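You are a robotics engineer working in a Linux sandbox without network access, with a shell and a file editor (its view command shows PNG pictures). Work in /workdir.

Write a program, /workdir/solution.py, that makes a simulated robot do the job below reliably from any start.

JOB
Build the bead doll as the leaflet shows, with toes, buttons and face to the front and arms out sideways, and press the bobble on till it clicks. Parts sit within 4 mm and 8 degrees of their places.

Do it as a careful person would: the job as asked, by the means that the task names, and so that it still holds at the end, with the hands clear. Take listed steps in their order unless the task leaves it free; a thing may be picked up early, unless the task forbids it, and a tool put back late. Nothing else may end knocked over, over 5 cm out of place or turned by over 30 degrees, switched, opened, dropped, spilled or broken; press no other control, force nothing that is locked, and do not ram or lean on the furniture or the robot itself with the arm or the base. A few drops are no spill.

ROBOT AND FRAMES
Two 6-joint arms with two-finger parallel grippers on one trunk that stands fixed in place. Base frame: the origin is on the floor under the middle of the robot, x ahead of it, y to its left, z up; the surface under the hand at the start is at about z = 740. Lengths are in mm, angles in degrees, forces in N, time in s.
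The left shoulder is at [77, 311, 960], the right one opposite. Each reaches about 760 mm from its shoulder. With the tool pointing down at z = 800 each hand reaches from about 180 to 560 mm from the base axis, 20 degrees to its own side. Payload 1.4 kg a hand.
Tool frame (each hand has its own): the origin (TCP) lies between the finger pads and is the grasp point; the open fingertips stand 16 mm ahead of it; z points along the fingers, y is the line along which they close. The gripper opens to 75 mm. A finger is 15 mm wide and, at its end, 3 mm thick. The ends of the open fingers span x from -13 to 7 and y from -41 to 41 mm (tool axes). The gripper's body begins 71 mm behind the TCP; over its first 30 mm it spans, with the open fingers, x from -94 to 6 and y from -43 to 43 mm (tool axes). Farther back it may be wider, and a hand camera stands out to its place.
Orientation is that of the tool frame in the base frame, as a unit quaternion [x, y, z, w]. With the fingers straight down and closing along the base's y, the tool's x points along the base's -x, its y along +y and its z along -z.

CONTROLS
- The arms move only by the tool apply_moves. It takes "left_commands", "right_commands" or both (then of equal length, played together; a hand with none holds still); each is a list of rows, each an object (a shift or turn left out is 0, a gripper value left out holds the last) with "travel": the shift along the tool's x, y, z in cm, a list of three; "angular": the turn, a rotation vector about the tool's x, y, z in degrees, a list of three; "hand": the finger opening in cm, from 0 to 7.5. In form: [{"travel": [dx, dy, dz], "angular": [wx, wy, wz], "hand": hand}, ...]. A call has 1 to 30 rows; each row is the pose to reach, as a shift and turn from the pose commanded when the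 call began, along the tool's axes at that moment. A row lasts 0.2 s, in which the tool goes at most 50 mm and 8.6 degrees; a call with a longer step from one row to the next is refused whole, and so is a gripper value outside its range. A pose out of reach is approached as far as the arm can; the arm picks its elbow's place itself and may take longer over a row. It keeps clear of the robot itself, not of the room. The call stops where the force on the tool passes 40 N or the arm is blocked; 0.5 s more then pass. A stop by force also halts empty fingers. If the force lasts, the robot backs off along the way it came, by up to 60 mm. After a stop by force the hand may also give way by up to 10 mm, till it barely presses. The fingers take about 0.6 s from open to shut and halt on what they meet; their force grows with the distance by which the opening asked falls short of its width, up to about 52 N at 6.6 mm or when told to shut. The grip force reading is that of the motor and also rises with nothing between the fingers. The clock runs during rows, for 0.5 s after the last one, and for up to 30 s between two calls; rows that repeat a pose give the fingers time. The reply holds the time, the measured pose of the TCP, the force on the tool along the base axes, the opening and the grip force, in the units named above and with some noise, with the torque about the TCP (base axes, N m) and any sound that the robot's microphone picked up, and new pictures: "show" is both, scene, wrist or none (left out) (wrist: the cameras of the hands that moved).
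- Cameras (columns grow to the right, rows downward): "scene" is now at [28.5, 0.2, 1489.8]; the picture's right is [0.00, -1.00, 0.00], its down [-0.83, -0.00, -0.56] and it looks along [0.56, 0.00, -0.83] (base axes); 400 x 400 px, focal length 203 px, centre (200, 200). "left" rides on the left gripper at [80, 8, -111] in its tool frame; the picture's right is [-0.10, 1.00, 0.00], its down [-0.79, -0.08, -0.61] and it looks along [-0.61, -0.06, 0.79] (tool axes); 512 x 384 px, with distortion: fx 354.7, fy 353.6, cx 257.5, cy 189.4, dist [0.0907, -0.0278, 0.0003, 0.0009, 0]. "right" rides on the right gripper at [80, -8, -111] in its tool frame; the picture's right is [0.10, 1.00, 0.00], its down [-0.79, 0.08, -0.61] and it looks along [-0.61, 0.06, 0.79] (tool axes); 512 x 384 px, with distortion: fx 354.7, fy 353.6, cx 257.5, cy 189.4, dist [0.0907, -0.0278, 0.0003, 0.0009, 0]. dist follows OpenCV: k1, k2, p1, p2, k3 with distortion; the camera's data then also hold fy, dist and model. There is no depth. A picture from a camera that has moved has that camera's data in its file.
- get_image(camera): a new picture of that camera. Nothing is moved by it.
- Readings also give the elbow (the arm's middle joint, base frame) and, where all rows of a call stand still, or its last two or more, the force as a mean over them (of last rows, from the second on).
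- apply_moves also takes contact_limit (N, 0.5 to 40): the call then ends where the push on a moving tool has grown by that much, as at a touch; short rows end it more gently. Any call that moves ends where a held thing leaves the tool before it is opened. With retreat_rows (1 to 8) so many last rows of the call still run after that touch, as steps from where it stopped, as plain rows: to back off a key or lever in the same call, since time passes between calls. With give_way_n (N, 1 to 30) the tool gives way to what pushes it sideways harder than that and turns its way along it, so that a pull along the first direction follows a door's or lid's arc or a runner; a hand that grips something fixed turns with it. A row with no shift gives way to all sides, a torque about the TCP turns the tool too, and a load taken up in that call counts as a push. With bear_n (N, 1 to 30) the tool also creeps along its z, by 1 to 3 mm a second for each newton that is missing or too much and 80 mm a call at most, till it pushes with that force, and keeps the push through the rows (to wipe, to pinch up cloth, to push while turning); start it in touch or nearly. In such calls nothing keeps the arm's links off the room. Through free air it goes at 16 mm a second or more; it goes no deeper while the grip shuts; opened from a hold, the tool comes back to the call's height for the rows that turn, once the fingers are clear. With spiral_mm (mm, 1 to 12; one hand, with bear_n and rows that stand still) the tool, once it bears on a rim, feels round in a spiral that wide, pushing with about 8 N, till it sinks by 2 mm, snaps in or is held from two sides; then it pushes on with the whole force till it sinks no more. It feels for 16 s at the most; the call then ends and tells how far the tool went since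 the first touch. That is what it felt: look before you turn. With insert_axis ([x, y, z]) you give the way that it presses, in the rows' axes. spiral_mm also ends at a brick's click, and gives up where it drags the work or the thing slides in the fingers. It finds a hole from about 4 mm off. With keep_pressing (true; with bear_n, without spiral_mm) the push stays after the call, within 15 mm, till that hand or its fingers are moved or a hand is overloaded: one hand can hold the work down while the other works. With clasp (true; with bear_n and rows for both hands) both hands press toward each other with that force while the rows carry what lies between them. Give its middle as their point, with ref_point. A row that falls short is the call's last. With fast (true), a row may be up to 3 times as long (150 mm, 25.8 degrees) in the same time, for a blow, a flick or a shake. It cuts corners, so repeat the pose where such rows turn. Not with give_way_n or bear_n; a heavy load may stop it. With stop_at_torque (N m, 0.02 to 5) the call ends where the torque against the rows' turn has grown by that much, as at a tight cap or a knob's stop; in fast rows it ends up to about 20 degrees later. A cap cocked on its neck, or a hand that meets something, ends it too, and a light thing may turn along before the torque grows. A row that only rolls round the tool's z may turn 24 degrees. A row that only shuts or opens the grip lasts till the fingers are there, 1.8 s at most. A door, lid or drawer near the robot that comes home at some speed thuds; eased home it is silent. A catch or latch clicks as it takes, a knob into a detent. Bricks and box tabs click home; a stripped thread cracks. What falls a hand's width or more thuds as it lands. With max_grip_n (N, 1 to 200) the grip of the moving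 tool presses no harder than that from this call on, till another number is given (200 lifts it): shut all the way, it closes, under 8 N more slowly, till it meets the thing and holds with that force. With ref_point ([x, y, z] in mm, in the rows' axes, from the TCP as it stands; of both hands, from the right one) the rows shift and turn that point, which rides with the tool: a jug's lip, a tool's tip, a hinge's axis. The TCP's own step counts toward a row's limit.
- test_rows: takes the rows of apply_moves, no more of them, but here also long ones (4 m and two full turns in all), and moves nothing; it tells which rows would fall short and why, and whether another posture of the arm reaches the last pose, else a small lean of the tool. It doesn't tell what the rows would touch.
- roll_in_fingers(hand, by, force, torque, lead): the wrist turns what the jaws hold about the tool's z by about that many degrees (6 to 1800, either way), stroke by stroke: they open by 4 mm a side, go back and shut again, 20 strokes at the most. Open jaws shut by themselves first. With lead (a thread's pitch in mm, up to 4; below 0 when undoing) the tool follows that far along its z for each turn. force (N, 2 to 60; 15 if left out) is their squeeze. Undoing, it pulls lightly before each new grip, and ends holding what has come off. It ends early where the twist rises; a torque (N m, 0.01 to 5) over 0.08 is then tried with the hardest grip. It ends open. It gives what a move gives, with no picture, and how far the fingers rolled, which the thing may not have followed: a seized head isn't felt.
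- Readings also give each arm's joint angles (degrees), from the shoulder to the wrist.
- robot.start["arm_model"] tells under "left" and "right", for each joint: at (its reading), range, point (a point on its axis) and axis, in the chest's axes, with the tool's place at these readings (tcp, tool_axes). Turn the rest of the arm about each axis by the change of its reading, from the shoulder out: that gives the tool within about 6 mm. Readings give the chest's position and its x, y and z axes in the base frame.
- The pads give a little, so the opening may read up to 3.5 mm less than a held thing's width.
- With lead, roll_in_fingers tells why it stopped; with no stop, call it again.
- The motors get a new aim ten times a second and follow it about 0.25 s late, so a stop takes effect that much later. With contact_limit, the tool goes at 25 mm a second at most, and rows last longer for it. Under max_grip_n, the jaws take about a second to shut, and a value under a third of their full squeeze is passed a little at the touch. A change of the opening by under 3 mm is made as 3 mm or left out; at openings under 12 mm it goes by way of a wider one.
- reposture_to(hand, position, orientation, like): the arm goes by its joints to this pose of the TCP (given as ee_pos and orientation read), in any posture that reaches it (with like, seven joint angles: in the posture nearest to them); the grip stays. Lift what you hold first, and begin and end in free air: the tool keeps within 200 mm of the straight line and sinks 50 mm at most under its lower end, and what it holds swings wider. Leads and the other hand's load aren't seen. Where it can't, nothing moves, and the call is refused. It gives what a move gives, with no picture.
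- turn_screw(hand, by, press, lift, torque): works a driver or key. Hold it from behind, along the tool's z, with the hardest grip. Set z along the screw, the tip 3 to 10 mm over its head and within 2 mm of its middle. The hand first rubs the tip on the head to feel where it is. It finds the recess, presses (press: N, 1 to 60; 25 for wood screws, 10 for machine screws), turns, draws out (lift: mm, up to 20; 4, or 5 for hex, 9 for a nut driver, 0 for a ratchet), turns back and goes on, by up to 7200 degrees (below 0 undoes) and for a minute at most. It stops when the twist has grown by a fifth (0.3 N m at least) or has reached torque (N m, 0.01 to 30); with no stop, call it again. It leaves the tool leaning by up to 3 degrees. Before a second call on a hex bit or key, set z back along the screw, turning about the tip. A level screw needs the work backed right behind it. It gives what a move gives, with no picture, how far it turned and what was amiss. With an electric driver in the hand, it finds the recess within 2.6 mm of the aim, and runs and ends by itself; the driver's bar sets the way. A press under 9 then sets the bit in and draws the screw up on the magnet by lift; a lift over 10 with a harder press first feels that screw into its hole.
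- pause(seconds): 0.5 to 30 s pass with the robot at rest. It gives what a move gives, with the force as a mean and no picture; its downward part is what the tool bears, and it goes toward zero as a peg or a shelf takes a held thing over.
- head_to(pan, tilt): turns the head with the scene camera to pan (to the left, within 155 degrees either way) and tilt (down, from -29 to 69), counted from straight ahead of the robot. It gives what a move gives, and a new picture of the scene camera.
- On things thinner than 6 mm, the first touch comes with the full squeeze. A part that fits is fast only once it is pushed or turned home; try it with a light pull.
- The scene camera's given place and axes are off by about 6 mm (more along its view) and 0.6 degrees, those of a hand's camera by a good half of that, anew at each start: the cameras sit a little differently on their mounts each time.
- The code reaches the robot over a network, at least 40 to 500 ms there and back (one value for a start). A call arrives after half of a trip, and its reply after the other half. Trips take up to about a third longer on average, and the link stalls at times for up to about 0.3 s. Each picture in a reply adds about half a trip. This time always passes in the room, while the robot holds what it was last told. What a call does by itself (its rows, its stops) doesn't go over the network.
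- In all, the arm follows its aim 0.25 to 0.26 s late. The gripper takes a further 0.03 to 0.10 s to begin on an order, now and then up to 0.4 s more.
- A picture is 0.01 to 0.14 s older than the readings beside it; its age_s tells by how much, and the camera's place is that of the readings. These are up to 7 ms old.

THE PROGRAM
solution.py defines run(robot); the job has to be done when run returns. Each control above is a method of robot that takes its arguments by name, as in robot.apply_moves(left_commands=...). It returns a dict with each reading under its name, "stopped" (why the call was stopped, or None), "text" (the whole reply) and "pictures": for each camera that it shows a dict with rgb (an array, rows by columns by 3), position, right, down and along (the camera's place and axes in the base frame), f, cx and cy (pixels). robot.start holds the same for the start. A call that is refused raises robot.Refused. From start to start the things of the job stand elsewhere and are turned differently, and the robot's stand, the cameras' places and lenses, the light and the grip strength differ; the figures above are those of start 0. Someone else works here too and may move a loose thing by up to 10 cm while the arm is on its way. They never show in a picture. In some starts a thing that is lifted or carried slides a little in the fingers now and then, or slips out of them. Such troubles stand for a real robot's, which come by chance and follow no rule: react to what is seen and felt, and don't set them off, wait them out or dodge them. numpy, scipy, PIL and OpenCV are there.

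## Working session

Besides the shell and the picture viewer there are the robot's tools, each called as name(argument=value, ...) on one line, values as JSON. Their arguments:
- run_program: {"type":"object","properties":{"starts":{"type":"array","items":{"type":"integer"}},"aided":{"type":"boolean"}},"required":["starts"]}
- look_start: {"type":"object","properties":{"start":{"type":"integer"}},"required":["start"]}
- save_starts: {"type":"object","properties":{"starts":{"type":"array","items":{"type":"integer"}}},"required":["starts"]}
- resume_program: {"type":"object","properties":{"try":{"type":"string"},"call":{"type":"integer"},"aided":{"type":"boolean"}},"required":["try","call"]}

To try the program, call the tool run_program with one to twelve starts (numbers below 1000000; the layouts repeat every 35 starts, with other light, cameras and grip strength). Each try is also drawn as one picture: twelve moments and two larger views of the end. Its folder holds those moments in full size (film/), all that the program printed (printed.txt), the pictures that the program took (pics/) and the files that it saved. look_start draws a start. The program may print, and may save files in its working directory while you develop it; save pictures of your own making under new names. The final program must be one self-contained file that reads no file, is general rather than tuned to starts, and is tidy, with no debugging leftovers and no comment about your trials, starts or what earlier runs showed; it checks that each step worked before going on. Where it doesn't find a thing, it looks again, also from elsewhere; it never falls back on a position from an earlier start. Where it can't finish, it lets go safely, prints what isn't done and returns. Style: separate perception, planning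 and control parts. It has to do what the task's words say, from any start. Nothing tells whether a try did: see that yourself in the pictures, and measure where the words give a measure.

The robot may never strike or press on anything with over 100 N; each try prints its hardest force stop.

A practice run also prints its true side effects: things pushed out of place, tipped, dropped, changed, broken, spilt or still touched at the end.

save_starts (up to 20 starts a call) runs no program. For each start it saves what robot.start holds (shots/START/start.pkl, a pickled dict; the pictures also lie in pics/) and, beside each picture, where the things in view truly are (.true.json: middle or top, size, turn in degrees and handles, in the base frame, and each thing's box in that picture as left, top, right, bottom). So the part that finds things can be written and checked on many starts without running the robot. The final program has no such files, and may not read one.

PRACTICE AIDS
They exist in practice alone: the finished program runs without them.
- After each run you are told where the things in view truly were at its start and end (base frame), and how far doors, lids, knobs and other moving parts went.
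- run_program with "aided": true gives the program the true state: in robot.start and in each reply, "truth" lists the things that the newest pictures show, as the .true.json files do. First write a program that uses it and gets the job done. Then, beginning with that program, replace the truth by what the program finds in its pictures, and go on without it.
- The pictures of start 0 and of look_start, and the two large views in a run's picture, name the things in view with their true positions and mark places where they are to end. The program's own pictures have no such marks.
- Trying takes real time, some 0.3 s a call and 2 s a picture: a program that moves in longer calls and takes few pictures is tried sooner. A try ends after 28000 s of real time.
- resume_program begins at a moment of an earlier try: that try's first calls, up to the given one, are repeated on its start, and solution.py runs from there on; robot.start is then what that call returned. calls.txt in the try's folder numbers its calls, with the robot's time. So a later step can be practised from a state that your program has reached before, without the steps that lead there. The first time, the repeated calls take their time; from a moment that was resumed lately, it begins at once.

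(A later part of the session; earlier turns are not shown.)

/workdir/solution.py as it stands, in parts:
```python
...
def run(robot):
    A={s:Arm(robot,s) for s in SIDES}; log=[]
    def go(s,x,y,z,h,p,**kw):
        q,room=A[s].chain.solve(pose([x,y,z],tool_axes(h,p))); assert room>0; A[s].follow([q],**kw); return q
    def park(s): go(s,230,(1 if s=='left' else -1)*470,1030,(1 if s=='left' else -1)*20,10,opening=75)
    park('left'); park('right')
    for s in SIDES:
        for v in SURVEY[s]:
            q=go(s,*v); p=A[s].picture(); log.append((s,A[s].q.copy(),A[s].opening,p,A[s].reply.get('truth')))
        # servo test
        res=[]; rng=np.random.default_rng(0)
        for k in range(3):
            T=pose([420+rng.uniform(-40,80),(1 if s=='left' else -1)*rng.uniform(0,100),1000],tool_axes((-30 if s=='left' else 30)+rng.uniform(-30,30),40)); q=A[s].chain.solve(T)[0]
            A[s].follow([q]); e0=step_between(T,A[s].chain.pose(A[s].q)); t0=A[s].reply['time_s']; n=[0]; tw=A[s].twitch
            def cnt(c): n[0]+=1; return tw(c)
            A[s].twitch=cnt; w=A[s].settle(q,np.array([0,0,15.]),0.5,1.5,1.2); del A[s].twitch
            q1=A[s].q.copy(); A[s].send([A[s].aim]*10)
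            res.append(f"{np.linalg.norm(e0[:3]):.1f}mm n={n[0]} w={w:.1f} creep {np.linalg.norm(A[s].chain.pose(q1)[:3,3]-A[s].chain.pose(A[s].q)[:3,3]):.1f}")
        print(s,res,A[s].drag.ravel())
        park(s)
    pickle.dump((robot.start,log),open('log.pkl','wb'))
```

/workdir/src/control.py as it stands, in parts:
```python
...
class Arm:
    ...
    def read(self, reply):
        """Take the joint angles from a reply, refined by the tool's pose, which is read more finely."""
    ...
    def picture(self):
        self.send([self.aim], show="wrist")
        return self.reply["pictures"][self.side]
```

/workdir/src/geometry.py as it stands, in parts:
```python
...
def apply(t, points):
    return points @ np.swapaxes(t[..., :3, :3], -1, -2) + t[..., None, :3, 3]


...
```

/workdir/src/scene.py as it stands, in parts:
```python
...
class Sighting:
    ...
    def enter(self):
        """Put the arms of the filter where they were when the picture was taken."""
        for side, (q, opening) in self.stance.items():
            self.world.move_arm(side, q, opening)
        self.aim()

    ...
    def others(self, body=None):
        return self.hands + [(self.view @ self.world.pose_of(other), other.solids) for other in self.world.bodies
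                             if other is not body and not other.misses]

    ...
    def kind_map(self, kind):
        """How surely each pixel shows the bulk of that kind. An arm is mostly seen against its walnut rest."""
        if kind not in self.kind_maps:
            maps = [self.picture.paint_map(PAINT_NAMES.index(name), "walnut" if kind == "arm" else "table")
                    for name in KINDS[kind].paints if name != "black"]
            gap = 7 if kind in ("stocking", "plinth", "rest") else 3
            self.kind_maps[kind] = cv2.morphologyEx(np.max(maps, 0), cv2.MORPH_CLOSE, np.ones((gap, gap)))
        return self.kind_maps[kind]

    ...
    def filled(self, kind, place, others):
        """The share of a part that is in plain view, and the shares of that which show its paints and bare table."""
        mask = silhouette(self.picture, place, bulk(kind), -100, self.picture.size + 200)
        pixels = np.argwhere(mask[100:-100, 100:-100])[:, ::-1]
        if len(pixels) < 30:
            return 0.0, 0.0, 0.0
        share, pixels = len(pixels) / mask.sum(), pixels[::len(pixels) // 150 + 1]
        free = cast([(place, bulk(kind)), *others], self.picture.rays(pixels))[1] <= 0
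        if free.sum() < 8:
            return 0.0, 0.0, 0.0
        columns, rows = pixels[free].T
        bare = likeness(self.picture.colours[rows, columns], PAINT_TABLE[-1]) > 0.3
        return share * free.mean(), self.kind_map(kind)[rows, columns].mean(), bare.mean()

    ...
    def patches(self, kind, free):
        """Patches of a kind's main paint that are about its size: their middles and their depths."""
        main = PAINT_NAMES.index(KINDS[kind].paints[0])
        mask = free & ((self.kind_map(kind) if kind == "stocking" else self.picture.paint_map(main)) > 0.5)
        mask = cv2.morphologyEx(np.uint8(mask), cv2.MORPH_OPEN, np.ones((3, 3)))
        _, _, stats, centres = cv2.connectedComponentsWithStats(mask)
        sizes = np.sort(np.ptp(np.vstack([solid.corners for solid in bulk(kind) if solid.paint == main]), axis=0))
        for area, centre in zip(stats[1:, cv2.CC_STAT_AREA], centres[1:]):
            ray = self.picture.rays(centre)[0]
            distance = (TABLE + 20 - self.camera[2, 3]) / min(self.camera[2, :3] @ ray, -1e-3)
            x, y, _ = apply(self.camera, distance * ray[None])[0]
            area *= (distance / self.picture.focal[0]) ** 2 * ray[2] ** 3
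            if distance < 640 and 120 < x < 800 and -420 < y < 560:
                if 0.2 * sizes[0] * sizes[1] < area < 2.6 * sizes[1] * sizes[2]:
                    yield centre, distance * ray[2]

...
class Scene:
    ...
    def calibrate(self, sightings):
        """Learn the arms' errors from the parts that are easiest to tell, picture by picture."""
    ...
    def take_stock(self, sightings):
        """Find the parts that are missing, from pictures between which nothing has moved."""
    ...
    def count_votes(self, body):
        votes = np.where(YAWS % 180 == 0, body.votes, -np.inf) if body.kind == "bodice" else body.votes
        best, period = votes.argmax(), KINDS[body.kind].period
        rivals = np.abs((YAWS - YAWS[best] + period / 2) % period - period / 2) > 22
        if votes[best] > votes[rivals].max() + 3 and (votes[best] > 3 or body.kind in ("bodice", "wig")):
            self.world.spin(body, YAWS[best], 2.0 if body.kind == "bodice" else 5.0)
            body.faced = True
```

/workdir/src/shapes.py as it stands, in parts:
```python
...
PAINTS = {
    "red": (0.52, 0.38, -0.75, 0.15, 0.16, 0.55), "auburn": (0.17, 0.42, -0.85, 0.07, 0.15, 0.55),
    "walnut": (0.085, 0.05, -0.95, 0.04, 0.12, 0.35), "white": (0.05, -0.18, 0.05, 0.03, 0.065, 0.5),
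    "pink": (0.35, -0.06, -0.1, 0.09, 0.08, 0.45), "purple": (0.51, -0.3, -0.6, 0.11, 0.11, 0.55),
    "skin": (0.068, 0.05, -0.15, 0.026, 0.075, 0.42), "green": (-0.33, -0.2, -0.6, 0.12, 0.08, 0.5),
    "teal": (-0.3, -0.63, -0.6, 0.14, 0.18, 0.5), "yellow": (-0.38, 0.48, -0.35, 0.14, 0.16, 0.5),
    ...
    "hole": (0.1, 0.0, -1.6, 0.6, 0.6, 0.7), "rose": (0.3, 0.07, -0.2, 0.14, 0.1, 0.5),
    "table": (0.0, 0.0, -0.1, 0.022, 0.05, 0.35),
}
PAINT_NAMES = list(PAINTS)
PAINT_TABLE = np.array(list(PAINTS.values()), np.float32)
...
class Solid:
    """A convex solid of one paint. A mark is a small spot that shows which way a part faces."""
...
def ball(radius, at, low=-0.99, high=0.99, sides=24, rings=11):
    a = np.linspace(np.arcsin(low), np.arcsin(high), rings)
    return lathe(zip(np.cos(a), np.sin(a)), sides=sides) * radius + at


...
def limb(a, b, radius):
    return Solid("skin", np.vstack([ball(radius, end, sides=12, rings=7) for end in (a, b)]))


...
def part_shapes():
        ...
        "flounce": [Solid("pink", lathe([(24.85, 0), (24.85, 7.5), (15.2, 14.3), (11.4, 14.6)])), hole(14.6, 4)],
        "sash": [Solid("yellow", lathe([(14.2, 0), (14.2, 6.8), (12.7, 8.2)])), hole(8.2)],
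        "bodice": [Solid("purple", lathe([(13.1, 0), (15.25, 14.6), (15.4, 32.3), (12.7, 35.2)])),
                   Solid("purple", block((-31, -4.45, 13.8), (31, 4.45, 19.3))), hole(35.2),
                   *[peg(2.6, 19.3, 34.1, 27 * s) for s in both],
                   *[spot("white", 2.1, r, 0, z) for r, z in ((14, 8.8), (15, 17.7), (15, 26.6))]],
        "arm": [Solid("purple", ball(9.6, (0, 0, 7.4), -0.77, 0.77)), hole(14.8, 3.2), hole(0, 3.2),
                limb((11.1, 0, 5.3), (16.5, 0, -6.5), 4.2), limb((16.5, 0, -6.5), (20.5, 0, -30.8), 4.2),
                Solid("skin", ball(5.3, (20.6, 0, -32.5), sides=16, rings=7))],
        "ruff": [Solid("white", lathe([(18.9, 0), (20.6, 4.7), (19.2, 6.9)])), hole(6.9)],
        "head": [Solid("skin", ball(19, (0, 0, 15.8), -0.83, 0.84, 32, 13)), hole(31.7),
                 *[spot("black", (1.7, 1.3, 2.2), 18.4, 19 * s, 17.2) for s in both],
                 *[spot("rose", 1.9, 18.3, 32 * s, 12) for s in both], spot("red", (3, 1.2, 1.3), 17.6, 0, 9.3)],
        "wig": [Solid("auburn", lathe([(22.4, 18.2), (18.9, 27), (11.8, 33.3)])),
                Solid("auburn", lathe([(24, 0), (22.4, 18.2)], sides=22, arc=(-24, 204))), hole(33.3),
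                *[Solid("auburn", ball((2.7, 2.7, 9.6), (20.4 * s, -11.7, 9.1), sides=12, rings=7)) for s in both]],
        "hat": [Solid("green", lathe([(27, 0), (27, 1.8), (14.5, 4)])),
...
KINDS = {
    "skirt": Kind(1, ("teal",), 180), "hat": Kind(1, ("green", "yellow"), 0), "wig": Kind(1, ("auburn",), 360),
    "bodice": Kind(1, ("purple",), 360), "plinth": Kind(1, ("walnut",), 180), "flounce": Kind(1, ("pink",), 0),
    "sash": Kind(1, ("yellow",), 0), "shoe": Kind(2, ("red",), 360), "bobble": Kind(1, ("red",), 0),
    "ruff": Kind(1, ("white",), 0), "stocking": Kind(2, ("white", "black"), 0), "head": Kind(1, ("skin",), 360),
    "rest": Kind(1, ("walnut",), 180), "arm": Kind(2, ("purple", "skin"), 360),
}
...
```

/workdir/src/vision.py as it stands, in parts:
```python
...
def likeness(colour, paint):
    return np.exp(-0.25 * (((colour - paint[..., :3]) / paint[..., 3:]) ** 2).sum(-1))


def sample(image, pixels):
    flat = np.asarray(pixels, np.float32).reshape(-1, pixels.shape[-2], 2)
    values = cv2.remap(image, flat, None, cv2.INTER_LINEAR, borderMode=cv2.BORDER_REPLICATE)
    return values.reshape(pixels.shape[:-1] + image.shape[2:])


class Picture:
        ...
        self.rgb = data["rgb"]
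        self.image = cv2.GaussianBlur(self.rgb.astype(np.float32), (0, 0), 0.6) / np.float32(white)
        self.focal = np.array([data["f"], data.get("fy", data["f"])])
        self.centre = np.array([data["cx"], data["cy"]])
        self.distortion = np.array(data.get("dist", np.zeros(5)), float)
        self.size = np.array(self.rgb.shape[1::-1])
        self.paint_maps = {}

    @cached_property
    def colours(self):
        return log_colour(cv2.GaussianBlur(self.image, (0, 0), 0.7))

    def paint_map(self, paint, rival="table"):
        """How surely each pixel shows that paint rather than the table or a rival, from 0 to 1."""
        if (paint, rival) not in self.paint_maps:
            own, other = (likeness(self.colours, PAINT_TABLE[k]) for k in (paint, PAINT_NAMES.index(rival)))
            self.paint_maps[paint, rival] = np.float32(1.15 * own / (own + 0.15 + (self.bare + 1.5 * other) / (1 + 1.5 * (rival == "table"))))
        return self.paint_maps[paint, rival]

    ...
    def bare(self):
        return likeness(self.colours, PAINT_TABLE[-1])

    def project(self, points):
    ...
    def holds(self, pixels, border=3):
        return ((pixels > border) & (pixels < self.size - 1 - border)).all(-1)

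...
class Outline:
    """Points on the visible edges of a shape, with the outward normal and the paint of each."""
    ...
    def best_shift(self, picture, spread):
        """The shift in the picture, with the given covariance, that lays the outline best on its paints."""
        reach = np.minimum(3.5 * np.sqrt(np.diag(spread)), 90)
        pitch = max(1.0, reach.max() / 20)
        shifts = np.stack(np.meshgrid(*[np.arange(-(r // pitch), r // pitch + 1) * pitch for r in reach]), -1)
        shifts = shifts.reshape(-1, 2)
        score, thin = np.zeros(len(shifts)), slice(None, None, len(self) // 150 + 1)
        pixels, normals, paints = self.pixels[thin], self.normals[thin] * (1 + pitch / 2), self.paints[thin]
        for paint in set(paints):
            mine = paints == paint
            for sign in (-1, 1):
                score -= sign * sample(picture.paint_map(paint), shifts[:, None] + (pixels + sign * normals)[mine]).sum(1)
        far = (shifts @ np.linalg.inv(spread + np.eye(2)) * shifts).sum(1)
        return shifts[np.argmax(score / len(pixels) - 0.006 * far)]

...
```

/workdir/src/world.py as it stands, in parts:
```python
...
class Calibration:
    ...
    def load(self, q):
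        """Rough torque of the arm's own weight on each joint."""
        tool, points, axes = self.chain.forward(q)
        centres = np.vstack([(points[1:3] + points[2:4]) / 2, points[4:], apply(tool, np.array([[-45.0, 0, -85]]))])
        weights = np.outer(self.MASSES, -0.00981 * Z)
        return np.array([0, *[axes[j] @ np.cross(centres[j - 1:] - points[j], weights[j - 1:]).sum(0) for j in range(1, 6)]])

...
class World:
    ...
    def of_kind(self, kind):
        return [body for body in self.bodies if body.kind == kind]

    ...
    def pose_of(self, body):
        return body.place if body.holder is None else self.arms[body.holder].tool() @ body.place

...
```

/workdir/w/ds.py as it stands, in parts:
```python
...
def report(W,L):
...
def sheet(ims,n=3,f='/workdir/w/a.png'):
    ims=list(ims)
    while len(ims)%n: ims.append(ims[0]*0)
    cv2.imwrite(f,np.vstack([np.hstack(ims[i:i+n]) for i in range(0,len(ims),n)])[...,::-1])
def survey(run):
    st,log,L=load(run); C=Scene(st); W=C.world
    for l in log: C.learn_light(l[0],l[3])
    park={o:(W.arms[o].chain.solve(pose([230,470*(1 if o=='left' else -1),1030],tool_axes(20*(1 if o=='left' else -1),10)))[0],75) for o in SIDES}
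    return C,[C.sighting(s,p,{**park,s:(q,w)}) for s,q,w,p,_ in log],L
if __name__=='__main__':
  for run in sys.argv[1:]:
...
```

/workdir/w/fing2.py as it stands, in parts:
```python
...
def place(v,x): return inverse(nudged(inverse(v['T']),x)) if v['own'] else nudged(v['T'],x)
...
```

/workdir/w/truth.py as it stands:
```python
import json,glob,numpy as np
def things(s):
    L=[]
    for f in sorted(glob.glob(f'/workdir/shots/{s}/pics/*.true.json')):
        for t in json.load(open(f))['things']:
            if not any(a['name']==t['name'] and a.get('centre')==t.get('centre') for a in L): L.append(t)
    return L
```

View /workdir/w/a.png

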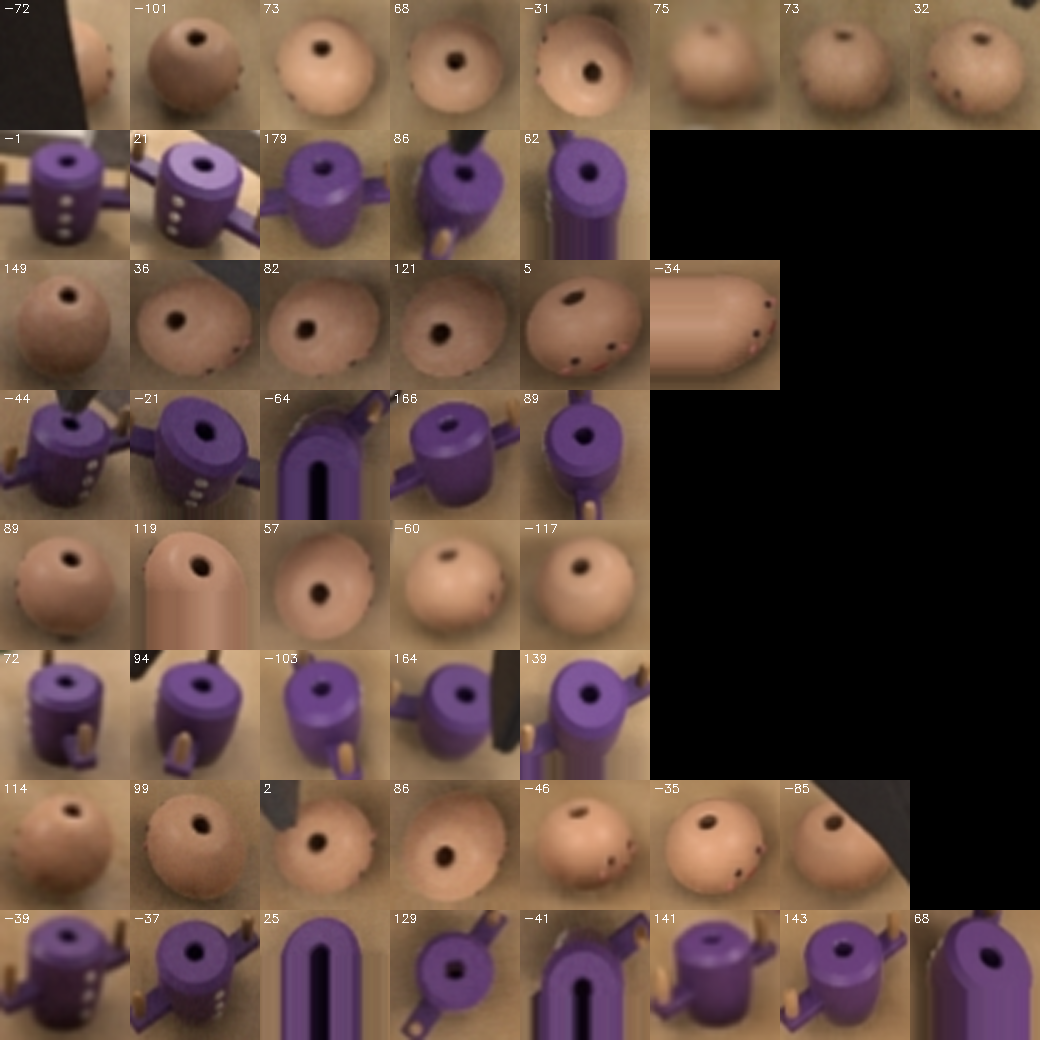

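```bash
cd /workdir; python - <<'E'
s=open('src/shapes.py').read()
s=s.replace('''    "table": (0.0,''','''    "limb": (0.068, 0.05, -0.15, 0.026, 0.075, 0.42), "table": (0.0,''')
s=s.replace('PAINT_NAMES = list(PAINTS)','RIVALS = {"purple": "pink", "pink": "purple", "red": "pink", "limb": "walnut"}\nPAINT_NAMES = list(PAINTS)')
s=s.replace('return Solid("skin", np.vstack([ball(radius, end','return Solid("limb", np.vstack([ball(radius, end').replace('Solid("skin", ball(5.3','Solid("limb", ball(5.3').replace('("purple", "skin")','("purple", "limb")')
open('src/shapes.py','w').write(s)
s=open('src/vision.py').read()
a=s.index('    def paint_map'); b=s.index('    @cached_property\n    def bare')
s=s[:a]+'''    def paint_map(self, name):
        """How surely each pixel shows that paint rather than the table or a rival, from 0 to 1."""
        if name not in self.paint_maps:
            own = likeness(self.colours, np.float32(PAINTS[name]))
            rival = 1.5 * likeness(self.colours, np.float32(PAINTS[RIVALS[name]])) if name in RIVALS else 0
            self.paint_maps[name] = np.minimum(1.25 * own / (own + self.bare + rival + 0.18), 1)
        return self.paint_maps[name]

'''+s[b:]
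s=s.replace("sample(picture.paint_map(paint), shifts","sample(picture.paint_map(PAINT_NAMES[paint]), shifts")
open('src/vision.py','w').write(s)
s=open('src/scene.py').read()
s=s.replace('''        """How surely each pixel shows the bulk of that kind. An arm is mostly seen against its walnut rest."""''','''        """How surely each pixel shows the bulk of that kind."""''')
s=s.replace('''[self.picture.paint_map(PAINT_NAMES.index(name), "walnut" if kind == "arm" else "table")
                    for name in KINDS[kind].paints if name != "black"]''','''[self.picture.paint_map(name) for name in KINDS[kind].paints if name != "black"]''')
s=s.replace("main = PAINT_NAMES.index(KINDS[kind].paints[0])","main = KINDS[kind].paints[0]").replace("if solid.paint == main]","if PAINT_NAMES[solid.paint] == main]")
s=s.replace("likeness(self.picture.colours[rows, columns], PAINT_TABLE[-1]) > 0.3","self.picture.bare[rows, columns] > 0.3")
s=s.replace("votes[rivals].max() + 3 and (votes[best] > 3 or","votes[rivals].max() + 2 and (votes[best] > 1.5 or")
open('src/scene.py','w').write(s)
E
cat > w/zoom.py <<'E'
import sys; sys.path.insert(0,'/workdir/w')
from ds import *
def zoom(S,point,half=50,size=250):
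    p=apply(S.view,np.array(point,float)[None])[0]; c=S.picture.project(p)
    if p[2]<30 or not S.picture.holds(c,0): return None
    h=half*355/p[2]; k=size/(2*h); M=np.array([[k,0,size/2-k*c[0]],[0,k,size/2-k*c[1]]]); im=cv2.warpAffine(S.picture.rgb,M,(size,size),flags=cv2.INTER_CUBIC)
    im=np.clip(im*(170/max(100,np.percentile(im,80))),0,255).astype(np.uint8)
    W=S.world
    for b in W.bodies:
        pl=S.fits[b].place if b in S.fits and FITS else S.view@W.pose_of(b)
        if np.linalg.norm(pl[:3,3]-p)>half+150: continue
        o=Outline(S.picture,pl,b.solids,S.others(b)); col=(0,255,0) if b in S.fits else (255,0,0) if b.misses else (0,200,255)
        for u,v in o.pixels@M[:,:2].T+M[:,2]: cv2.circle(im,(int(round(u)),int(round(v))),0,col,-1)
    return np.ascontiguousarray(im[::-1,::-1])
FITS=False
if __name__=='__main__':
  ims=[]
  for run in sys.argv[2:]:
    C,SS,L=survey(run); C.calibrate(SS); C.take_stock(SS); print(run,report(C.world,L)); r=[]
    print([t for t in L if t['name']=='doll arm' and t['tilt']>10][:1])
    for S in SS:
        S.enter(); z=zoom(S,C.world.of_kind(sys.argv[1])[0].place[:3,3]+10*Z)
        if z is not None: r.append(z)
    ims+=(r+[r[0]*0]*6)[:6]
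  sheet(ims,6)
E
python w/zoom.py flounce 012_start1 012_start33
```

```text
012_start1 ['flounce:e4.9 y0 t0 n4', 'arm:lying tilt 88/90 n6']
[{'name': 'doll arm', 'centre': [554.0, -109.0, 762.0], 'size': [37.0, 20.0, 54.0], 'yaw': -32.0, 'tilt': 90, 'foot_top_z': [746.0, 777.0], 'box': [48, 242, 66, 258]}]
012_start33 ['skirt:e2.3 y-2 t0 n3 unfaced', 'arm:lying tilt 85/89 n7', 'head:e0.2 y-56 t0 n7 unfaced']
[{'name': 'doll arm', 'centre': [470.0, 118.0, 762.0], 'size': [37.0, 20.0, 54.0], 'yaw': -6.0, 'tilt': 89, 'foot_top_z': [746.0, 778.0], 'box': [135, 168, 186, 190]}]
```

View /workdir/w/a.png

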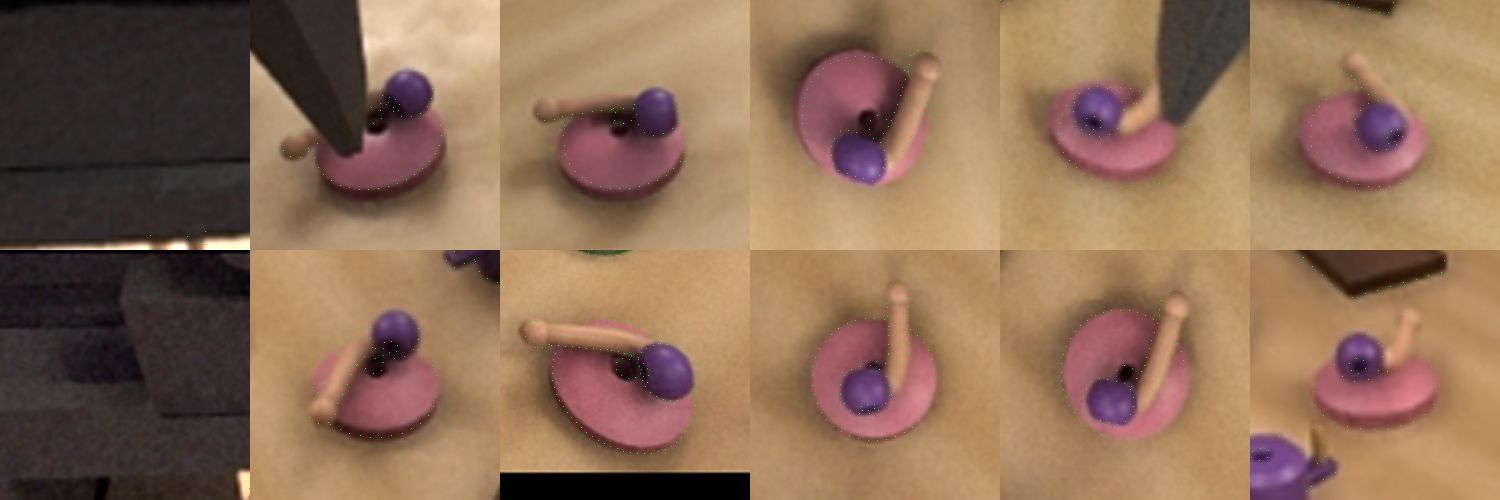

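```bash
cd /workdir; python - <<'E'
import sys; sys.path.insert(0,'w')
from truth import things
for s in range(35):
    o=[(t['name'][5:],t['tilt'],t['centre'],t['foot_top_z']) for t in things(s) if ('doll' in t['name'] or 'bobble' in t['name']) and t.get('tilt',0)>4]
    f=[(t['tilt'],t['foot_top_z'],t['size']) for t in things(s) if 'flounce' in t['name']]
    if o: print(s,o,f)
E
python - <<'E'
import sys; sys.path.insert(0,'/workdir/w')
from zoom import *
ims=[]
for run in ('008_start6','008_start33'):
    st,log,L=load(run); r=[]
    for s,q,w,p,tr in log:
        for t in tr or []:
            if t['name']=='doll flounce' and 'box' in t:
                l,tp,rr,b=t['box']
                if rr-l>55 and l>2 and tp>2 and rr<510 and b<382:
                    h=int(max(rr-l,b-tp)*.75); r.append((rr-l,cv2.resize(cv2.getRectSubPix(p['rgb'],(2*h,2*h),((l+rr)/2,(tp+b)/2))[::-1,::-1],(250,250),interpolation=cv2.INTER_CUBIC)))
    r.sort(key=lambda x:-x[0]); ims+=([x[1] for x in r]+[np.zeros((250,250,3),np.uint8)]*6)[:6]
sheet(ims,6)
E
```

```text
1 [('arm', 90, [554.0, -109.0, 762.0], [746.0, 777.0])] [(0, [740.0, 755.0], [52.0, 52.0, 15.0])]
7 [('arm', 81, [501.0, -11.0, 753.0], [729.0, 777.0])] [(0, [740.0, 755.0], [52.0, 52.0, 15.0])]
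9 [('arm', 95, [561.0, -50.0, 748.0], [729.0, 767.0])] [(0, [740.0, 755.0], [52.0, 52.0, 15.0])]
20 [('arm', 95, [590.0, 5.0, 748.0], [729.0, 767.0])] [(0, [740.0, 755.0], [52.0, 52.0, 15.0])]
31 [('arm', 95, [570.0, -22.0, 748.0], [729.0, 767.0])] [(0, [740.0, 755.0], [52.0, 52.0, 15.0])]
33 [('arm', 89, [470.0, 118.0, 762.0], [746.0, 778.0])] [(0, [740.0, 755.0], [52.0, 52.0, 15.0])]
```

View /workdir/w/a.png

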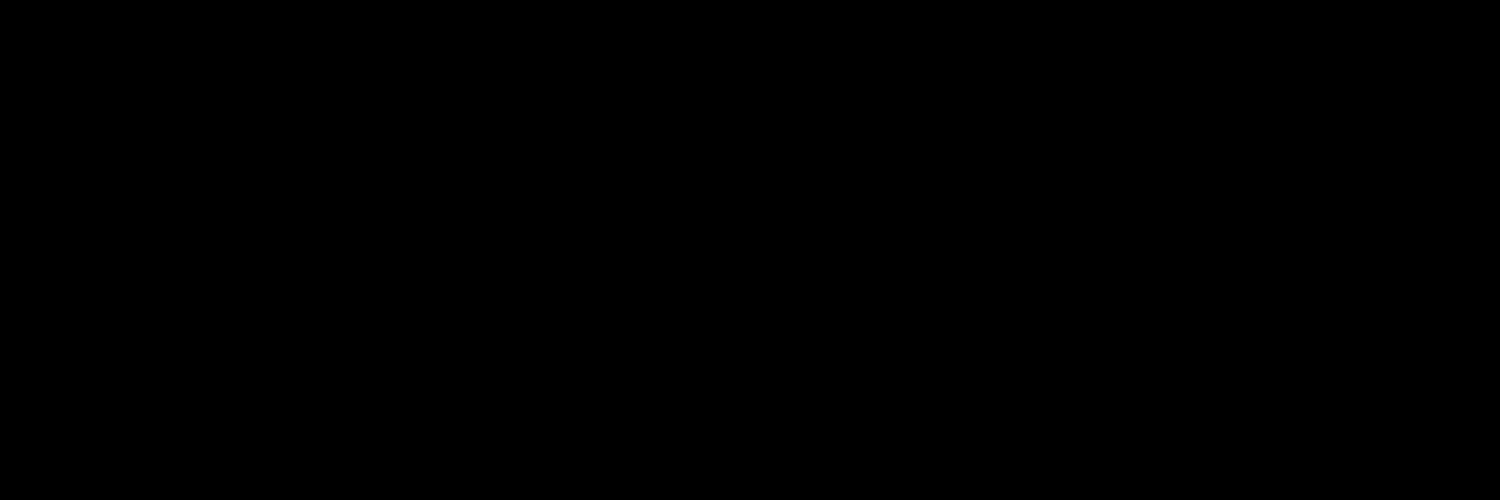

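```bash
cd /workdir; python - <<'E'
s=open('solution.py').read()
a=s.index("        # servo test"); b=s.index("        park(s)\n    pickle")
open('solution.py','w').write(s[:a]+s[b:])
E
cp solution.py w/sol_survey.py
```

```text
(no output)
```

run_program(starts=[42,46,49,53,55,58,61,66], aided=true)

```text
start 42: the program ran to its end; ended at 61 s after 32 calls; force stops 0; side effects: none; picture: runs/013_start42/film.png
truly, at the start (base frame, mm): doll plinth middle [463.0, 126.0, 783.0], turned -54.0 degrees; doll shoe middle [307.0, -22.0, 747.0], turned 64.0 degrees; striped doll stocking middle [353.0, -112.0, 758.0], turned -52.0 degrees; doll shoe middle [398.0, -56.0, 747.0], turned 49.0 degrees; striped doll stocking middle [349.0, 263.0, 758.0], turned -64.0 degrees; doll skirt middle [454.0, 255.0, 827.0], turned -13.0 degrees; doll flounce middle [510.0, -26.0, 747.0], turned -48.0 degrees; doll sash middle [332.0, 135.0, 744.0], turned -102.0 degrees; doll bodice middle [426.0, 12.0, 758.0], turned 5.0 degrees; doll arm middle [501.0, -11.0, 753.0], turned -67.0 degrees; doll arm middle [559.0, 219.0, 780.0], turned 119.0 degrees; doll ruff middle [193.0, 178.0, 744.0], turned -71.0 degrees; doll head middle [425.0, 344.0, 756.0], turned -68.0 degrees; doll wig middle [334.0, 67.0, 757.0], turned -15.0 degrees; doll hat middle [613.0, 20.0, 748.0], turned -26.0 degrees; hat bobble middle [501.0, -114.0, 749.0], turned 97.0 degrees
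truly, at the end (base frame, mm): doll plinth middle [463.0, 126.0, 783.0], turned -54.0 degrees; doll shoe middle [307.0, -22.0, 747.0], turned 64.0 degrees; striped doll stocking middle [349.0, 263.0, 758.0], turned -64.0 degrees; doll skirt middle [454.0, 255.0, 827.0], turned -13.0 degrees; doll flounce middle [510.0, -26.0, 747.0], turned -48.0 degrees; doll sash middle [332.0, 135.0, 744.0], turned -102.0 degrees; doll bodice middle [426.0, 12.0, 758.0], turned 5.0 degrees; doll arm middle [559.0, 219.0, 780.0], turned 119.0 degrees; doll ruff middle [193.0, 178.0, 744.0], turned -71.0 degrees; doll head middle [425.0, 344.0, 756.0], turned -68.0 degrees; doll wig middle [334.0, 67.0, 757.0], turned -15.0 degrees; doll hat middle [613.0, 20.0, 748.0], turned -26.0 degrees; pink kit box right lid wing middle [239.0, 493.0, 741.0], turned to 0.0 degrees (shut 90.0, open 0.0); pink kit box right back ear middle [173.0, 567.0, 741.0], turned to 0.0 degrees (shut 90.0, open 0.0); pink kit box lid middle [310.0, 548.0, 741.0], turned to 0.0 degrees (shut 90.0, open 0.0); pink kit box lid flap middle [363.0, 475.0, 741.0], turned to 0.0 degrees (shut 90.0, open 0.0)
truly, parts that move: pink kit box right lid wing turns from 90 (shut) to 0 (open) degrees: 0 at the start, 0 to 0 on the way, 0 at the end; pink kit box lid turns from 90 (shut) to 0 (open) degrees: 0 at the start, 0 to 0 on the way, 0 at the end; pink kit box right back ear turns from 90 (shut) to 0 (open) degrees: 0 at the start, 0 to 0 on the way, 0 at the end; pink kit box lid flap turns from 90 (shut) to 0 (open) degrees: 0 at the start, 0 to 0 on the way, 0 at the end

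start 46: the program ran to its end; ended at 74 s after 32 calls; force stops 0; side effects: none; picture: runs/013_start46/film.png
truly, at the start (base frame, mm): doll plinth middle [504.0, -7.0, 783.0], turned -98.0 degrees; doll shoe middle [376.0, 146.0, 747.0], turned -179.0 degrees; striped doll stocking middle [401.0, -57.0, 758.0], turned -106.0 degrees; doll shoe middle [347.0, 75.0, 747.0], turned 180.0 degrees; striped doll stocking middle [349.0, -42.0, 758.0], turned 8.0 degrees; doll skirt middle [613.0, 233.0, 827.0], turned -155.0 degrees; doll flounce middle [523.0, -143.0, 747.0], turned -100.0 degrees; doll sash middle [520.0, 302.0, 744.0], turned 53.0 degrees; doll bodice middle [373.0, -111.0, 758.0], turned 109.0 degrees; doll arm middle [659.0, -56.0, 780.0], turned -80.0 degrees; doll arm middle [647.0, 10.0, 780.0], turned 100.0 degrees; doll ruff middle [429.0, 104.0, 744.0], turned -14.0 degrees; doll head middle [428.0, 216.0, 756.0], turned 136.0 degrees; doll wig middle [536.0, 170.0, 757.0], turned -112.0 degrees; doll hat middle [452.0, -227.0, 748.0], turned -116.0 degrees; hat bobble middle [325.0, -156.0, 749.0], turned -149.0 degrees
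truly, at the end (base frame, mm): doll plinth middle [504.0, -7.0, 783.0], turned -98.0 degrees; doll shoe middle [376.0, 146.0, 747.0], turned -179.0 degrees; doll shoe middle [347.0, 75.0, 747.0], turned 180.0 degrees; doll skirt middle [613.0, 233.0, 827.0], turned -155.0 degrees; doll flounce middle [523.0, -143.0, 747.0], turned -100.0 degrees; doll sash middle [520.0, 302.0, 744.0], turned 53.0 degrees; doll bodice middle [373.0, -111.0, 758.0], turned 109.0 degrees; doll ruff middle [429.0, 104.0, 744.0], turned -14.0 degrees; doll head middle [428.0, 216.0, 756.0], turned 136.0 degrees; doll wig middle [536.0, 170.0, 757.0], turned -112.0 degrees; doll hat middle [452.0, -227.0, 748.0], turned -116.0 degrees
truly, parts that move: pink kit box right lid wing turns from 90 (shut) to 0 (open) degrees: 0 at the start, 0 to 0 on the way, 0 at the end

start 49: the program ran to its end; ended at 62 s after 32 calls; force stops 0; side effects: none; picture: runs/013_start49/film.png
truly, at the start (base frame, mm): doll plinth middle [501.0, 29.0, 783.0], turned -102.0 degrees; doll shoe middle [453.0, 255.0, 747.0], turned 109.0 degrees; striped doll stocking middle [441.0, -115.0, 758.0], turned -107.0 degrees; doll shoe middle [311.0, -5.0, 747.0], turned -124.0 degrees; doll skirt middle [644.0, 131.0, 827.0], turned -52.0 degrees; doll flounce middle [301.0, -95.0, 747.0], turned 39.0 degrees; doll sash middle [323.0, 128.0, 744.0], turned -20.0 degrees; doll bodice middle [412.0, 117.0, 758.0], turned 80.0 degrees; doll arm middle [609.0, -109.0, 780.0], turned -117.0 degrees; doll arm middle [639.0, -49.0, 780.0], turned 63.0 degrees; doll ruff middle [541.0, 250.0, 744.0], turned -143.0 degrees; doll head middle [475.0, 188.0, 756.0], turned 89.0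 degrees; doll wig middle [611.0, 291.0, 757.0], turned 174.0 degrees; doll hat middle [530.0, -194.0, 748.0], turned -114.0 degrees; hat bobble middle [342.0, -171.0, 749.0], turned -78.0 degrees; arm rest middle [624.0, -79.0, 773.0], turned -117.0 degrees
truly, at the end (base frame, mm): doll plinth middle [501.0, 29.0, 783.0], turned -102.0 degrees; doll shoe middle [453.0, 255.0, 747.0], turned 109.0 degrees; striped doll stocking middle [441.0, -115.0, 758.0], turned -107.0 degrees; doll shoe middle [311.0, -5.0, 747.0], turned -124.0 degrees; striped doll stocking middle [756.0, 208.0, 758.0], turned 148.0 degrees; doll skirt middle [644.0, 131.0, 827.0], turned -52.0 degrees; doll flounce middle [301.0, -95.0, 747.0], turned 39.0 degrees; doll sash middle [323.0, 128.0, 744.0], turned -20.0 degrees; doll bodice middle [412.0, 117.0, 758.0], turned 80.0 degrees; doll ruff middle [541.0, 250.0, 744.0], turned -143.0 degrees; doll head middle [475.0, 188.0, 756.0], turned 89.0 degrees; doll wig middle [611.0, 291.0, 757.0], turned 174.0 degrees; doll hat middle [530.0, -194.0, 748.0], turned -114.0 degrees
truly, parts that move: pink kit box right lid wing turns from 90 (shut) to 0 (open) degrees: 0 at the start, 0 to 0 on the way, 0 at the end

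start 53: the program ran to its end; ended at 72 s after 32 calls; force stops 0; side effects: none; picture: runs/013_start53/film.png
truly, at the start (base frame, mm): doll plinth middle [441.0, 108.0, 783.0], turned -60.0 degrees; doll shoe middle [429.0, -55.0, 747.0], turned -41.0 degrees; striped doll stocking middle [387.0, -132.0, 758.0], turned 44.0 degrees; doll shoe middle [302.0, 124.0, 747.0], turned 49.0 degrees; striped doll stocking middle [380.0, 240.0, 758.0], turned -42.0 degrees; doll skirt middle [465.0, 265.0, 827.0], turned -38.0 degrees; doll flounce middle [287.0, 193.0, 747.0], turned 171.0 degrees; doll sash middle [229.0, 102.0, 744.0], turned -76.0 degrees; doll bodice middle [500.0, -56.0, 758.0], turned 103.0 degrees; doll arm middle [589.0, 112.0, 780.0], turned -72.0 degrees; doll arm middle [569.0, 176.0, 780.0], turned 108.0 degrees; doll ruff middle [475.0, 384.0, 744.0], turned 73.0 degrees; doll head middle [353.0, -57.0, 756.0], turned 97.0 degrees; doll wig middle [315.0, 369.0, 757.0], turned 98.0 degrees; doll hat middle [615.0, 14.0, 748.0], turned -24.0 degrees; hat bobble middle [531.0, -127.0, 749.0], turned -100.0 degrees
truly, at the end (base frame, mm): doll plinth middle [441.0, 108.0, 783.0], turned -60.0 degrees; doll shoe middle [429.0, -55.0, 747.0], turned -41.0 degrees; doll shoe middle [302.0, 124.0, 747.0], turned 49.0 degrees; striped doll stocking middle [380.0, 240.0, 758.0], turned -42.0 degrees; doll skirt middle [465.0, 265.0, 827.0], turned -38.0 degrees; doll flounce middle [287.0, 193.0, 747.0], turned 171.0 degrees; doll sash middle [229.0, 102.0, 744.0], turned -76.0 degrees; doll bodice middle [500.0, -56.0, 758.0], turned 103.0 degrees; doll arm middle [569.0, 176.0, 780.0], turned 108.0 degrees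; doll ruff middle [475.0, 384.0, 744.0], turned 73.0 degrees; doll head middle [353.0, -57.0, 756.0], turned 97.0 degrees; doll wig middle [315.0, 369.0, 757.0], turned 98.0 degrees; doll hat middle [615.0, 14.0, 748.0], turned -24.0 degrees; pink kit box right lid wing middle [240.0, 493.0, 741.0], turned to 0.0 degrees (shut 90.0, open 0.0); pink kit box lid middle [311.0, 548.0, 741.0], turned to 0.0 degrees (shut 90.0, open 0.0); pink kit box right back ear middle [173.0, 567.0, 741.0], turned to 0.0 degrees (shut 90.0, open 0.0)
truly, parts that move: pink kit box right lid wing turns from 90 (shut) to 0 (open) degrees: 0 at the start, 0 to 0 on the way, 0 at the end; pink kit box lid flap turns from 90 (shut) to 0 (open) degrees: 0 at the start, 0 to 0 on the way, 0 at the end; pink kit box lid turns from 90 (shut) to 0 (open) degrees: 0 at the start, 0 to 0 on the way, 0 at the end; pink kit box right back ear turns from 90 (shut) to 0 (open) degrees: 0 at the start, 0 to 0 on the way, 0 at the end

start 55: the program ran to its end; ended at 73 s after 32 calls; force stops 0; side effects: none; picture: runs/013_start55/film.png
truly, at the start (base frame, mm): doll plinth middle [458.0, 32.0, 783.0], turned -68.0 degrees; doll shoe middle [344.0, 86.0, 747.0], turned -60.0 degrees; striped doll stocking middle [335.0, -9.0, 758.0], turned 97.0 degrees; doll shoe middle [400.0, -219.0, 747.0], turned -107.0 degrees; striped doll stocking middle [337.0, 290.0, 758.0], turned 163.0 degrees; doll skirt middle [446.0, 163.0, 827.0], turned -52.0 degrees; doll flounce middle [379.0, -148.0, 747.0], turned 49.0 degrees; doll sash middle [228.0, 103.0, 744.0], turned 15.0 degrees; doll bodice middle [516.0, -108.0, 758.0], turned -79.0 degrees; doll arm middle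 [590.0, 5.0, 748.0], turned 72.0 degrees; doll arm middle [559.0, 173.0, 780.0], turned 115.0 degrees; doll ruff middle [319.0, 209.0, 744.0], turned -37.0 degrees; doll head middle [242.0, 179.0, 756.0], turned 166.0 degrees; doll wig middle [404.0, 330.0, 757.0], turned -118.0 degrees; doll hat middle [595.0, -76.0, 748.0], turned -52.0 degrees; hat bobble middle [539.0, -178.0, 749.0], turned -73.0 degrees
truly, at the end (base frame, mm): doll plinth middle [458.0, 32.0, 783.0], turned -68.0 degrees; doll shoe middle [344.0, 86.0, 747.0], turned -60.0 degrees; striped doll stocking middle [335.0, -9.0, 758.0], turned 97.0 degrees; doll shoe middle [400.0, -219.0, 747.0], turned -107.0 degrees; striped doll stocking middle [337.0, 290.0, 758.0], turned 163.0 degrees; doll skirt middle [446.0, 163.0, 827.0], turned -52.0 degrees; doll flounce middle [379.0, -148.0, 747.0], turned 49.0 degrees; doll sash middle [228.0, 103.0, 744.0], turned 15.0 degrees; doll bodice middle [516.0, -108.0, 758.0], turned -79.0 degrees; doll arm middle [590.0, 5.0, 748.0], turned 72.0 degrees; doll arm middle [559.0, 173.0, 780.0], turned 115.0 degrees; doll ruff middle [319.0, 209.0, 744.0], turned -37.0 degrees; doll head middle [242.0, 179.0, 756.0], turned 166.0 degrees; doll wig middle [404.0, 330.0, 757.0], turned -118.0 degrees; doll hat middle [595.0, -76.0, 748.0], turned -52.0 degrees; hat bobble middle [539.0, -178.0, 749.0], turned -73.0 degrees
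truly, parts that move: pink kit box right lid wing turns from 90 (shut) to 0 (open) degrees: 0 at the start, 0 to 0 on the way, 0 at the end

start 58: the program ran to its end; ended at 61 s after 32 calls; force stops 0; side effects: none; picture: runs/013_start58/film.png
truly, at the start (base frame, mm): doll plinth middle [430.0, -6.0, 783.0], turned 165.0 degrees; doll shoe middle [503.0, 79.0, 747.0], turned -175.0 degrees; striped doll stocking middle [290.0, -190.0, 758.0], turned 171.0 degrees; doll shoe middle [491.0, 221.0, 747.0], turned -127.0 degrees; striped doll stocking middle [401.0, 144.0, 758.0], turned 2.0 degrees; doll skirt middle [374.0, 288.0, 827.0], turned -86.0 degrees; doll flounce middle [549.0, -112.0, 747.0], turned -99.0 degrees; doll sash middle [372.0, 92.0, 744.0], turned 42.0 degrees; doll bodice middle [303.0, -100.0, 758.0], turned -84.0 degrees; doll arm middle [626.0, 19.0, 780.0], turned -98.0 degrees; doll arm middle [635.0, 85.0, 780.0], turned 82.0 degrees; doll ruff middle [634.0, 232.0, 744.0], turned 118.0 degrees; doll head middle [316.0, 58.0, 756.0], turned 93.0 degrees; doll wig middle [553.0, 171.0, 757.0], turned 30.0 degrees; doll hat middle [471.0, -176.0, 748.0], turned -99.0 degrees; hat bobble middle [371.0, -144.0, 749.0], turned 15.0 degrees
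truly, at the end (base frame, mm): doll plinth middle [430.0, -6.0, 783.0], turned 165.0 degrees; doll shoe middle [503.0, 79.0, 747.0], turned -175.0 degrees; striped doll stocking middle [290.0, -190.0, 758.0], turned 171.0 degrees; doll shoe middle [491.0, 221.0, 747.0], turned -127.0 degrees; striped doll stocking middle [401.0, 144.0, 758.0], turned 2.0 degrees; doll skirt middle [374.0, 288.0, 827.0], turned -86.0 degrees; doll flounce middle [549.0, -112.0, 747.0], turned -99.0 degrees; doll sash middle [372.0, 92.0, 744.0], turned 42.0 degrees; doll bodice middle [303.0, -100.0, 758.0], turned -84.0 degrees; doll ruff middle [634.0, 232.0, 744.0], turned 118.0 degrees; doll head middle [316.0, 58.0, 756.0], turned 93.0 degrees; doll wig middle [553.0, 171.0, 757.0], turned 30.0 degrees; doll hat middle [471.0, -176.0, 748.0], turned -99.0 degrees
truly, parts that move: pink kit box right lid wing turns from 90 (shut) to 0 (open) degrees: 0 at the start, 0 to 0 on the way, 0 at the end

start 61: the program ran to its end; ended at 60 s after 32 calls; force stops 0; side effects: none; picture: runs/013_start61/film.png
truly, at the start (base frame, mm): doll plinth middle [463.0, 76.0, 783.0], turned -54.0 degrees; doll shoe middle [299.0, 31.0, 747.0], turned -72.0 degrees; striped doll stocking middle [371.0, -29.0, 758.0], turned -107.0 degrees; doll shoe middle [266.0, -29.0, 747.0], turned 122.0 degrees; striped doll stocking middle [330.0, -33.0, 758.0], turned 172.0 degrees; doll skirt middle [444.0, 227.0, 827.0], turned -44.0 degrees; doll flounce middle [567.0, 9.0, 747.0], turned -54.0 degrees; doll sash middle [338.0, 128.0, 744.0], turned 104.0 degrees; doll bodice middle [511.0, -184.0, 758.0], turned 29.0 degrees; doll arm middle [588.0, 125.0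, 780.0], turned -54.0 degrees; doll arm middle [548.0, 179.0, 780.0], turned 126.0 degrees; doll ruff middle [377.0, 316.0, 744.0], turned -58.0 degrees; doll head middle [428.0, -165.0, 756.0], turned 92.0 degrees; doll wig middle [453.0, -50.0, 757.0], turned 176.0 degrees; doll hat middle [650.0, -21.0, 748.0], turned -43.0 degrees; hat bobble middle [336.0, -97.0, 749.0], turned 105.0 degrees
truly, at the end (base frame, mm): doll plinth middle [463.0, 76.0, 783.0], turned -54.0 degrees; doll shoe middle [299.0, 31.0, 747.0], turned -72.0 degrees; doll shoe middle [266.0, -29.0, 747.0], turned 122.0 degrees; doll skirt middle [444.0, 227.0, 827.0], turned -44.0 degrees; doll flounce middle [567.0, 9.0, 747.0], turned -54.0 degrees; doll sash middle [338.0, 128.0, 744.0], turned 104.0 degrees; doll bodice middle [511.0, -184.0, 758.0], turned 29.0 degrees; doll arm middle [548.0, 179.0, 780.0], turned 126.0 degrees; doll ruff middle [377.0, 316.0, 744.0], turned -58.0 degrees; doll head middle [428.0, -165.0, 756.0], turned 92.0 degrees; doll wig middle [453.0, -50.0, 757.0], turned 176.0 degrees; doll hat middle [650.0, -21.0, 748.0], turned -43.0 degrees; pink kit box right lid wing middle [240.0, 443.0, 741.0], turned to 0.0 degrees (shut 90.0, open 0.0); pink kit box right back ear middle [173.0, 517.0, 741.0], turned to 0.0 degrees (shut 90.0, open 0.0); pink kit box lid middle [311.0, 498.0, 741.0], turned to 0.0 degrees (shut 90.0, open 0.0); pink kit box back wall middle [255.0, 575.0, 741.0], turned to -0.0 degrees (shut 90.0, open 0.0)
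truly, parts that move: pink kit box right lid wing turns from 90 (shut) to 0 (open) degrees: 0 at the start, 0 to 0 on the way, 0 at the end; pink kit box lid flap turns from 90 (shut) to 0 (open) degrees: 0 at the start, 0 to 0 on the way, 0 at the end; pink kit box lid turns from 90 (shut) to 0 (open) degrees: 0 at the start, 0 to 0 on the way, 0 at the end; pink kit box right back ear turns from 90 (shut) to 0 (open) degrees: 0 at the start, 0 to 0 on the way, 0 at the end; pink kit box right side turns from 90 (shut) to 0 (open) degrees: -0 at the start, -0 to -0 on the way, -0 at the end; pink kit box back wall turns from 90 (shut) to 0 (open) degrees: -0 at the start, -0 to -0 on the way, -0 at the end

start 66: the program ran to its end; ended at 61 s after 32 calls; force stops 0; side effects: none; picture: runs/013_start66/film.png
truly, at the start (base frame, mm): doll plinth middle [459.0, 75.0, 783.0], turned -55.0 degrees; doll shoe middle [395.0, 340.0, 747.0], turned 83.0 degrees; doll shoe middle [432.0, -77.0, 747.0], turned -49.0 degrees; striped doll stocking middle [268.0, -32.0, 758.0], turned -105.0 degrees; doll skirt middle [272.0, 132.0, 827.0], turned -157.0 degrees; doll flounce middle [567.0, 9.0, 747.0], turned -54.0 degrees; doll bodice middle [380.0, -182.0, 758.0], turned -177.0 degrees; doll arm middle [570.0, -23.0, 748.0], turned -51.0 degrees; doll ruff middle [335.0, 336.0, 744.0], turned -174.0 degrees; doll head middle [327.0, -6.0, 756.0], turned -53.0 degrees; doll wig middle [320.0, 245.0, 757.0], turned 171.0 degrees; doll hat middle [577.0, -92.0, 748.0], turned -159.0 degrees; hat bobble middle [468.0, -134.0, 749.0], turned 150.0 degrees; arm rest middle [498.0, 191.0, 773.0], turned -34.0 degrees; pink kit box lid flap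 middle [364.0, 425.0, 741.0], turned to 0.0 degrees (shut 90.0, open 0.0); pink kit box right lid wing middle [240.0, 443.0, 741.0], turned to 0.0 degrees (shut 90.0, open 0.0)
truly, at the end (base frame, mm): doll plinth middle [459.0, 75.0, 783.0], turned -55.0 degrees; doll shoe middle [395.0, 340.0, 747.0], turned 83.0 degrees; striped doll stocking middle [249.0, 39.0, 758.0], turned -31.0 degrees; doll skirt middle [272.0, 132.0, 827.0], turned -157.0 degrees; doll flounce middle [567.0, 9.0, 747.0], turned -54.0 degrees; doll sash middle [253.0, 224.0, 744.0], turned 142.0 degrees; doll bodice middle [380.0, -182.0, 758.0], turned -177.0 degrees; doll arm middle [471.0, 210.0, 780.0], turned 146.0 degrees; doll ruff middle [335.0, 336.0, 744.0], turned -174.0 degrees; doll head middle [327.0, -6.0, 756.0], turned -53.0 degrees; doll wig middle [320.0, 245.0, 757.0], turned 171.0 degrees; doll hat middle [577.0, -92.0, 748.0], turned -159.0 degrees; pink kit box right lid wing middle [240.0, 443.0, 741.0], turned to 0.0 degrees (shut 90.0, open 0.0); pink kit box right back ear middle [173.0, 517.0, 741.0], turned to 0.0 degrees (shut 90.0, open 0.0); pink kit box lid middle [311.0, 498.0, 741.0], turned to 0.0 degrees (shut 90.0, open 0.0); pink kit box back wall middle [255.0, 575.0, 741.0], turned to -0.0 degrees (shut 90.0, open 0.0)
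truly, parts that move: pink kit box lid flap turns from 90 (shut) to 0 (open) degrees: 0 at the start, 0 to 0 on the way, 0 at the end; pink kit box right lid wing turns from 90 (shut) to 0 (open) degrees: 0 at the start, 0 to 0 on the way, 0 at the end; pink kit box lid turns from 90 (shut) to 0 (open) degrees: 0 at the start, 0 to 0 on the way, 0 at the end; pink kit box right back ear turns from 90 (shut) to 0 (open) degrees: 0 at the start, 0 to 0 on the way, 0 at the end; pink kit box back wall turns from 90 (shut) to 0 (open) degrees: -0 at the start, -0 to -0 on the way, -0 at the end
```

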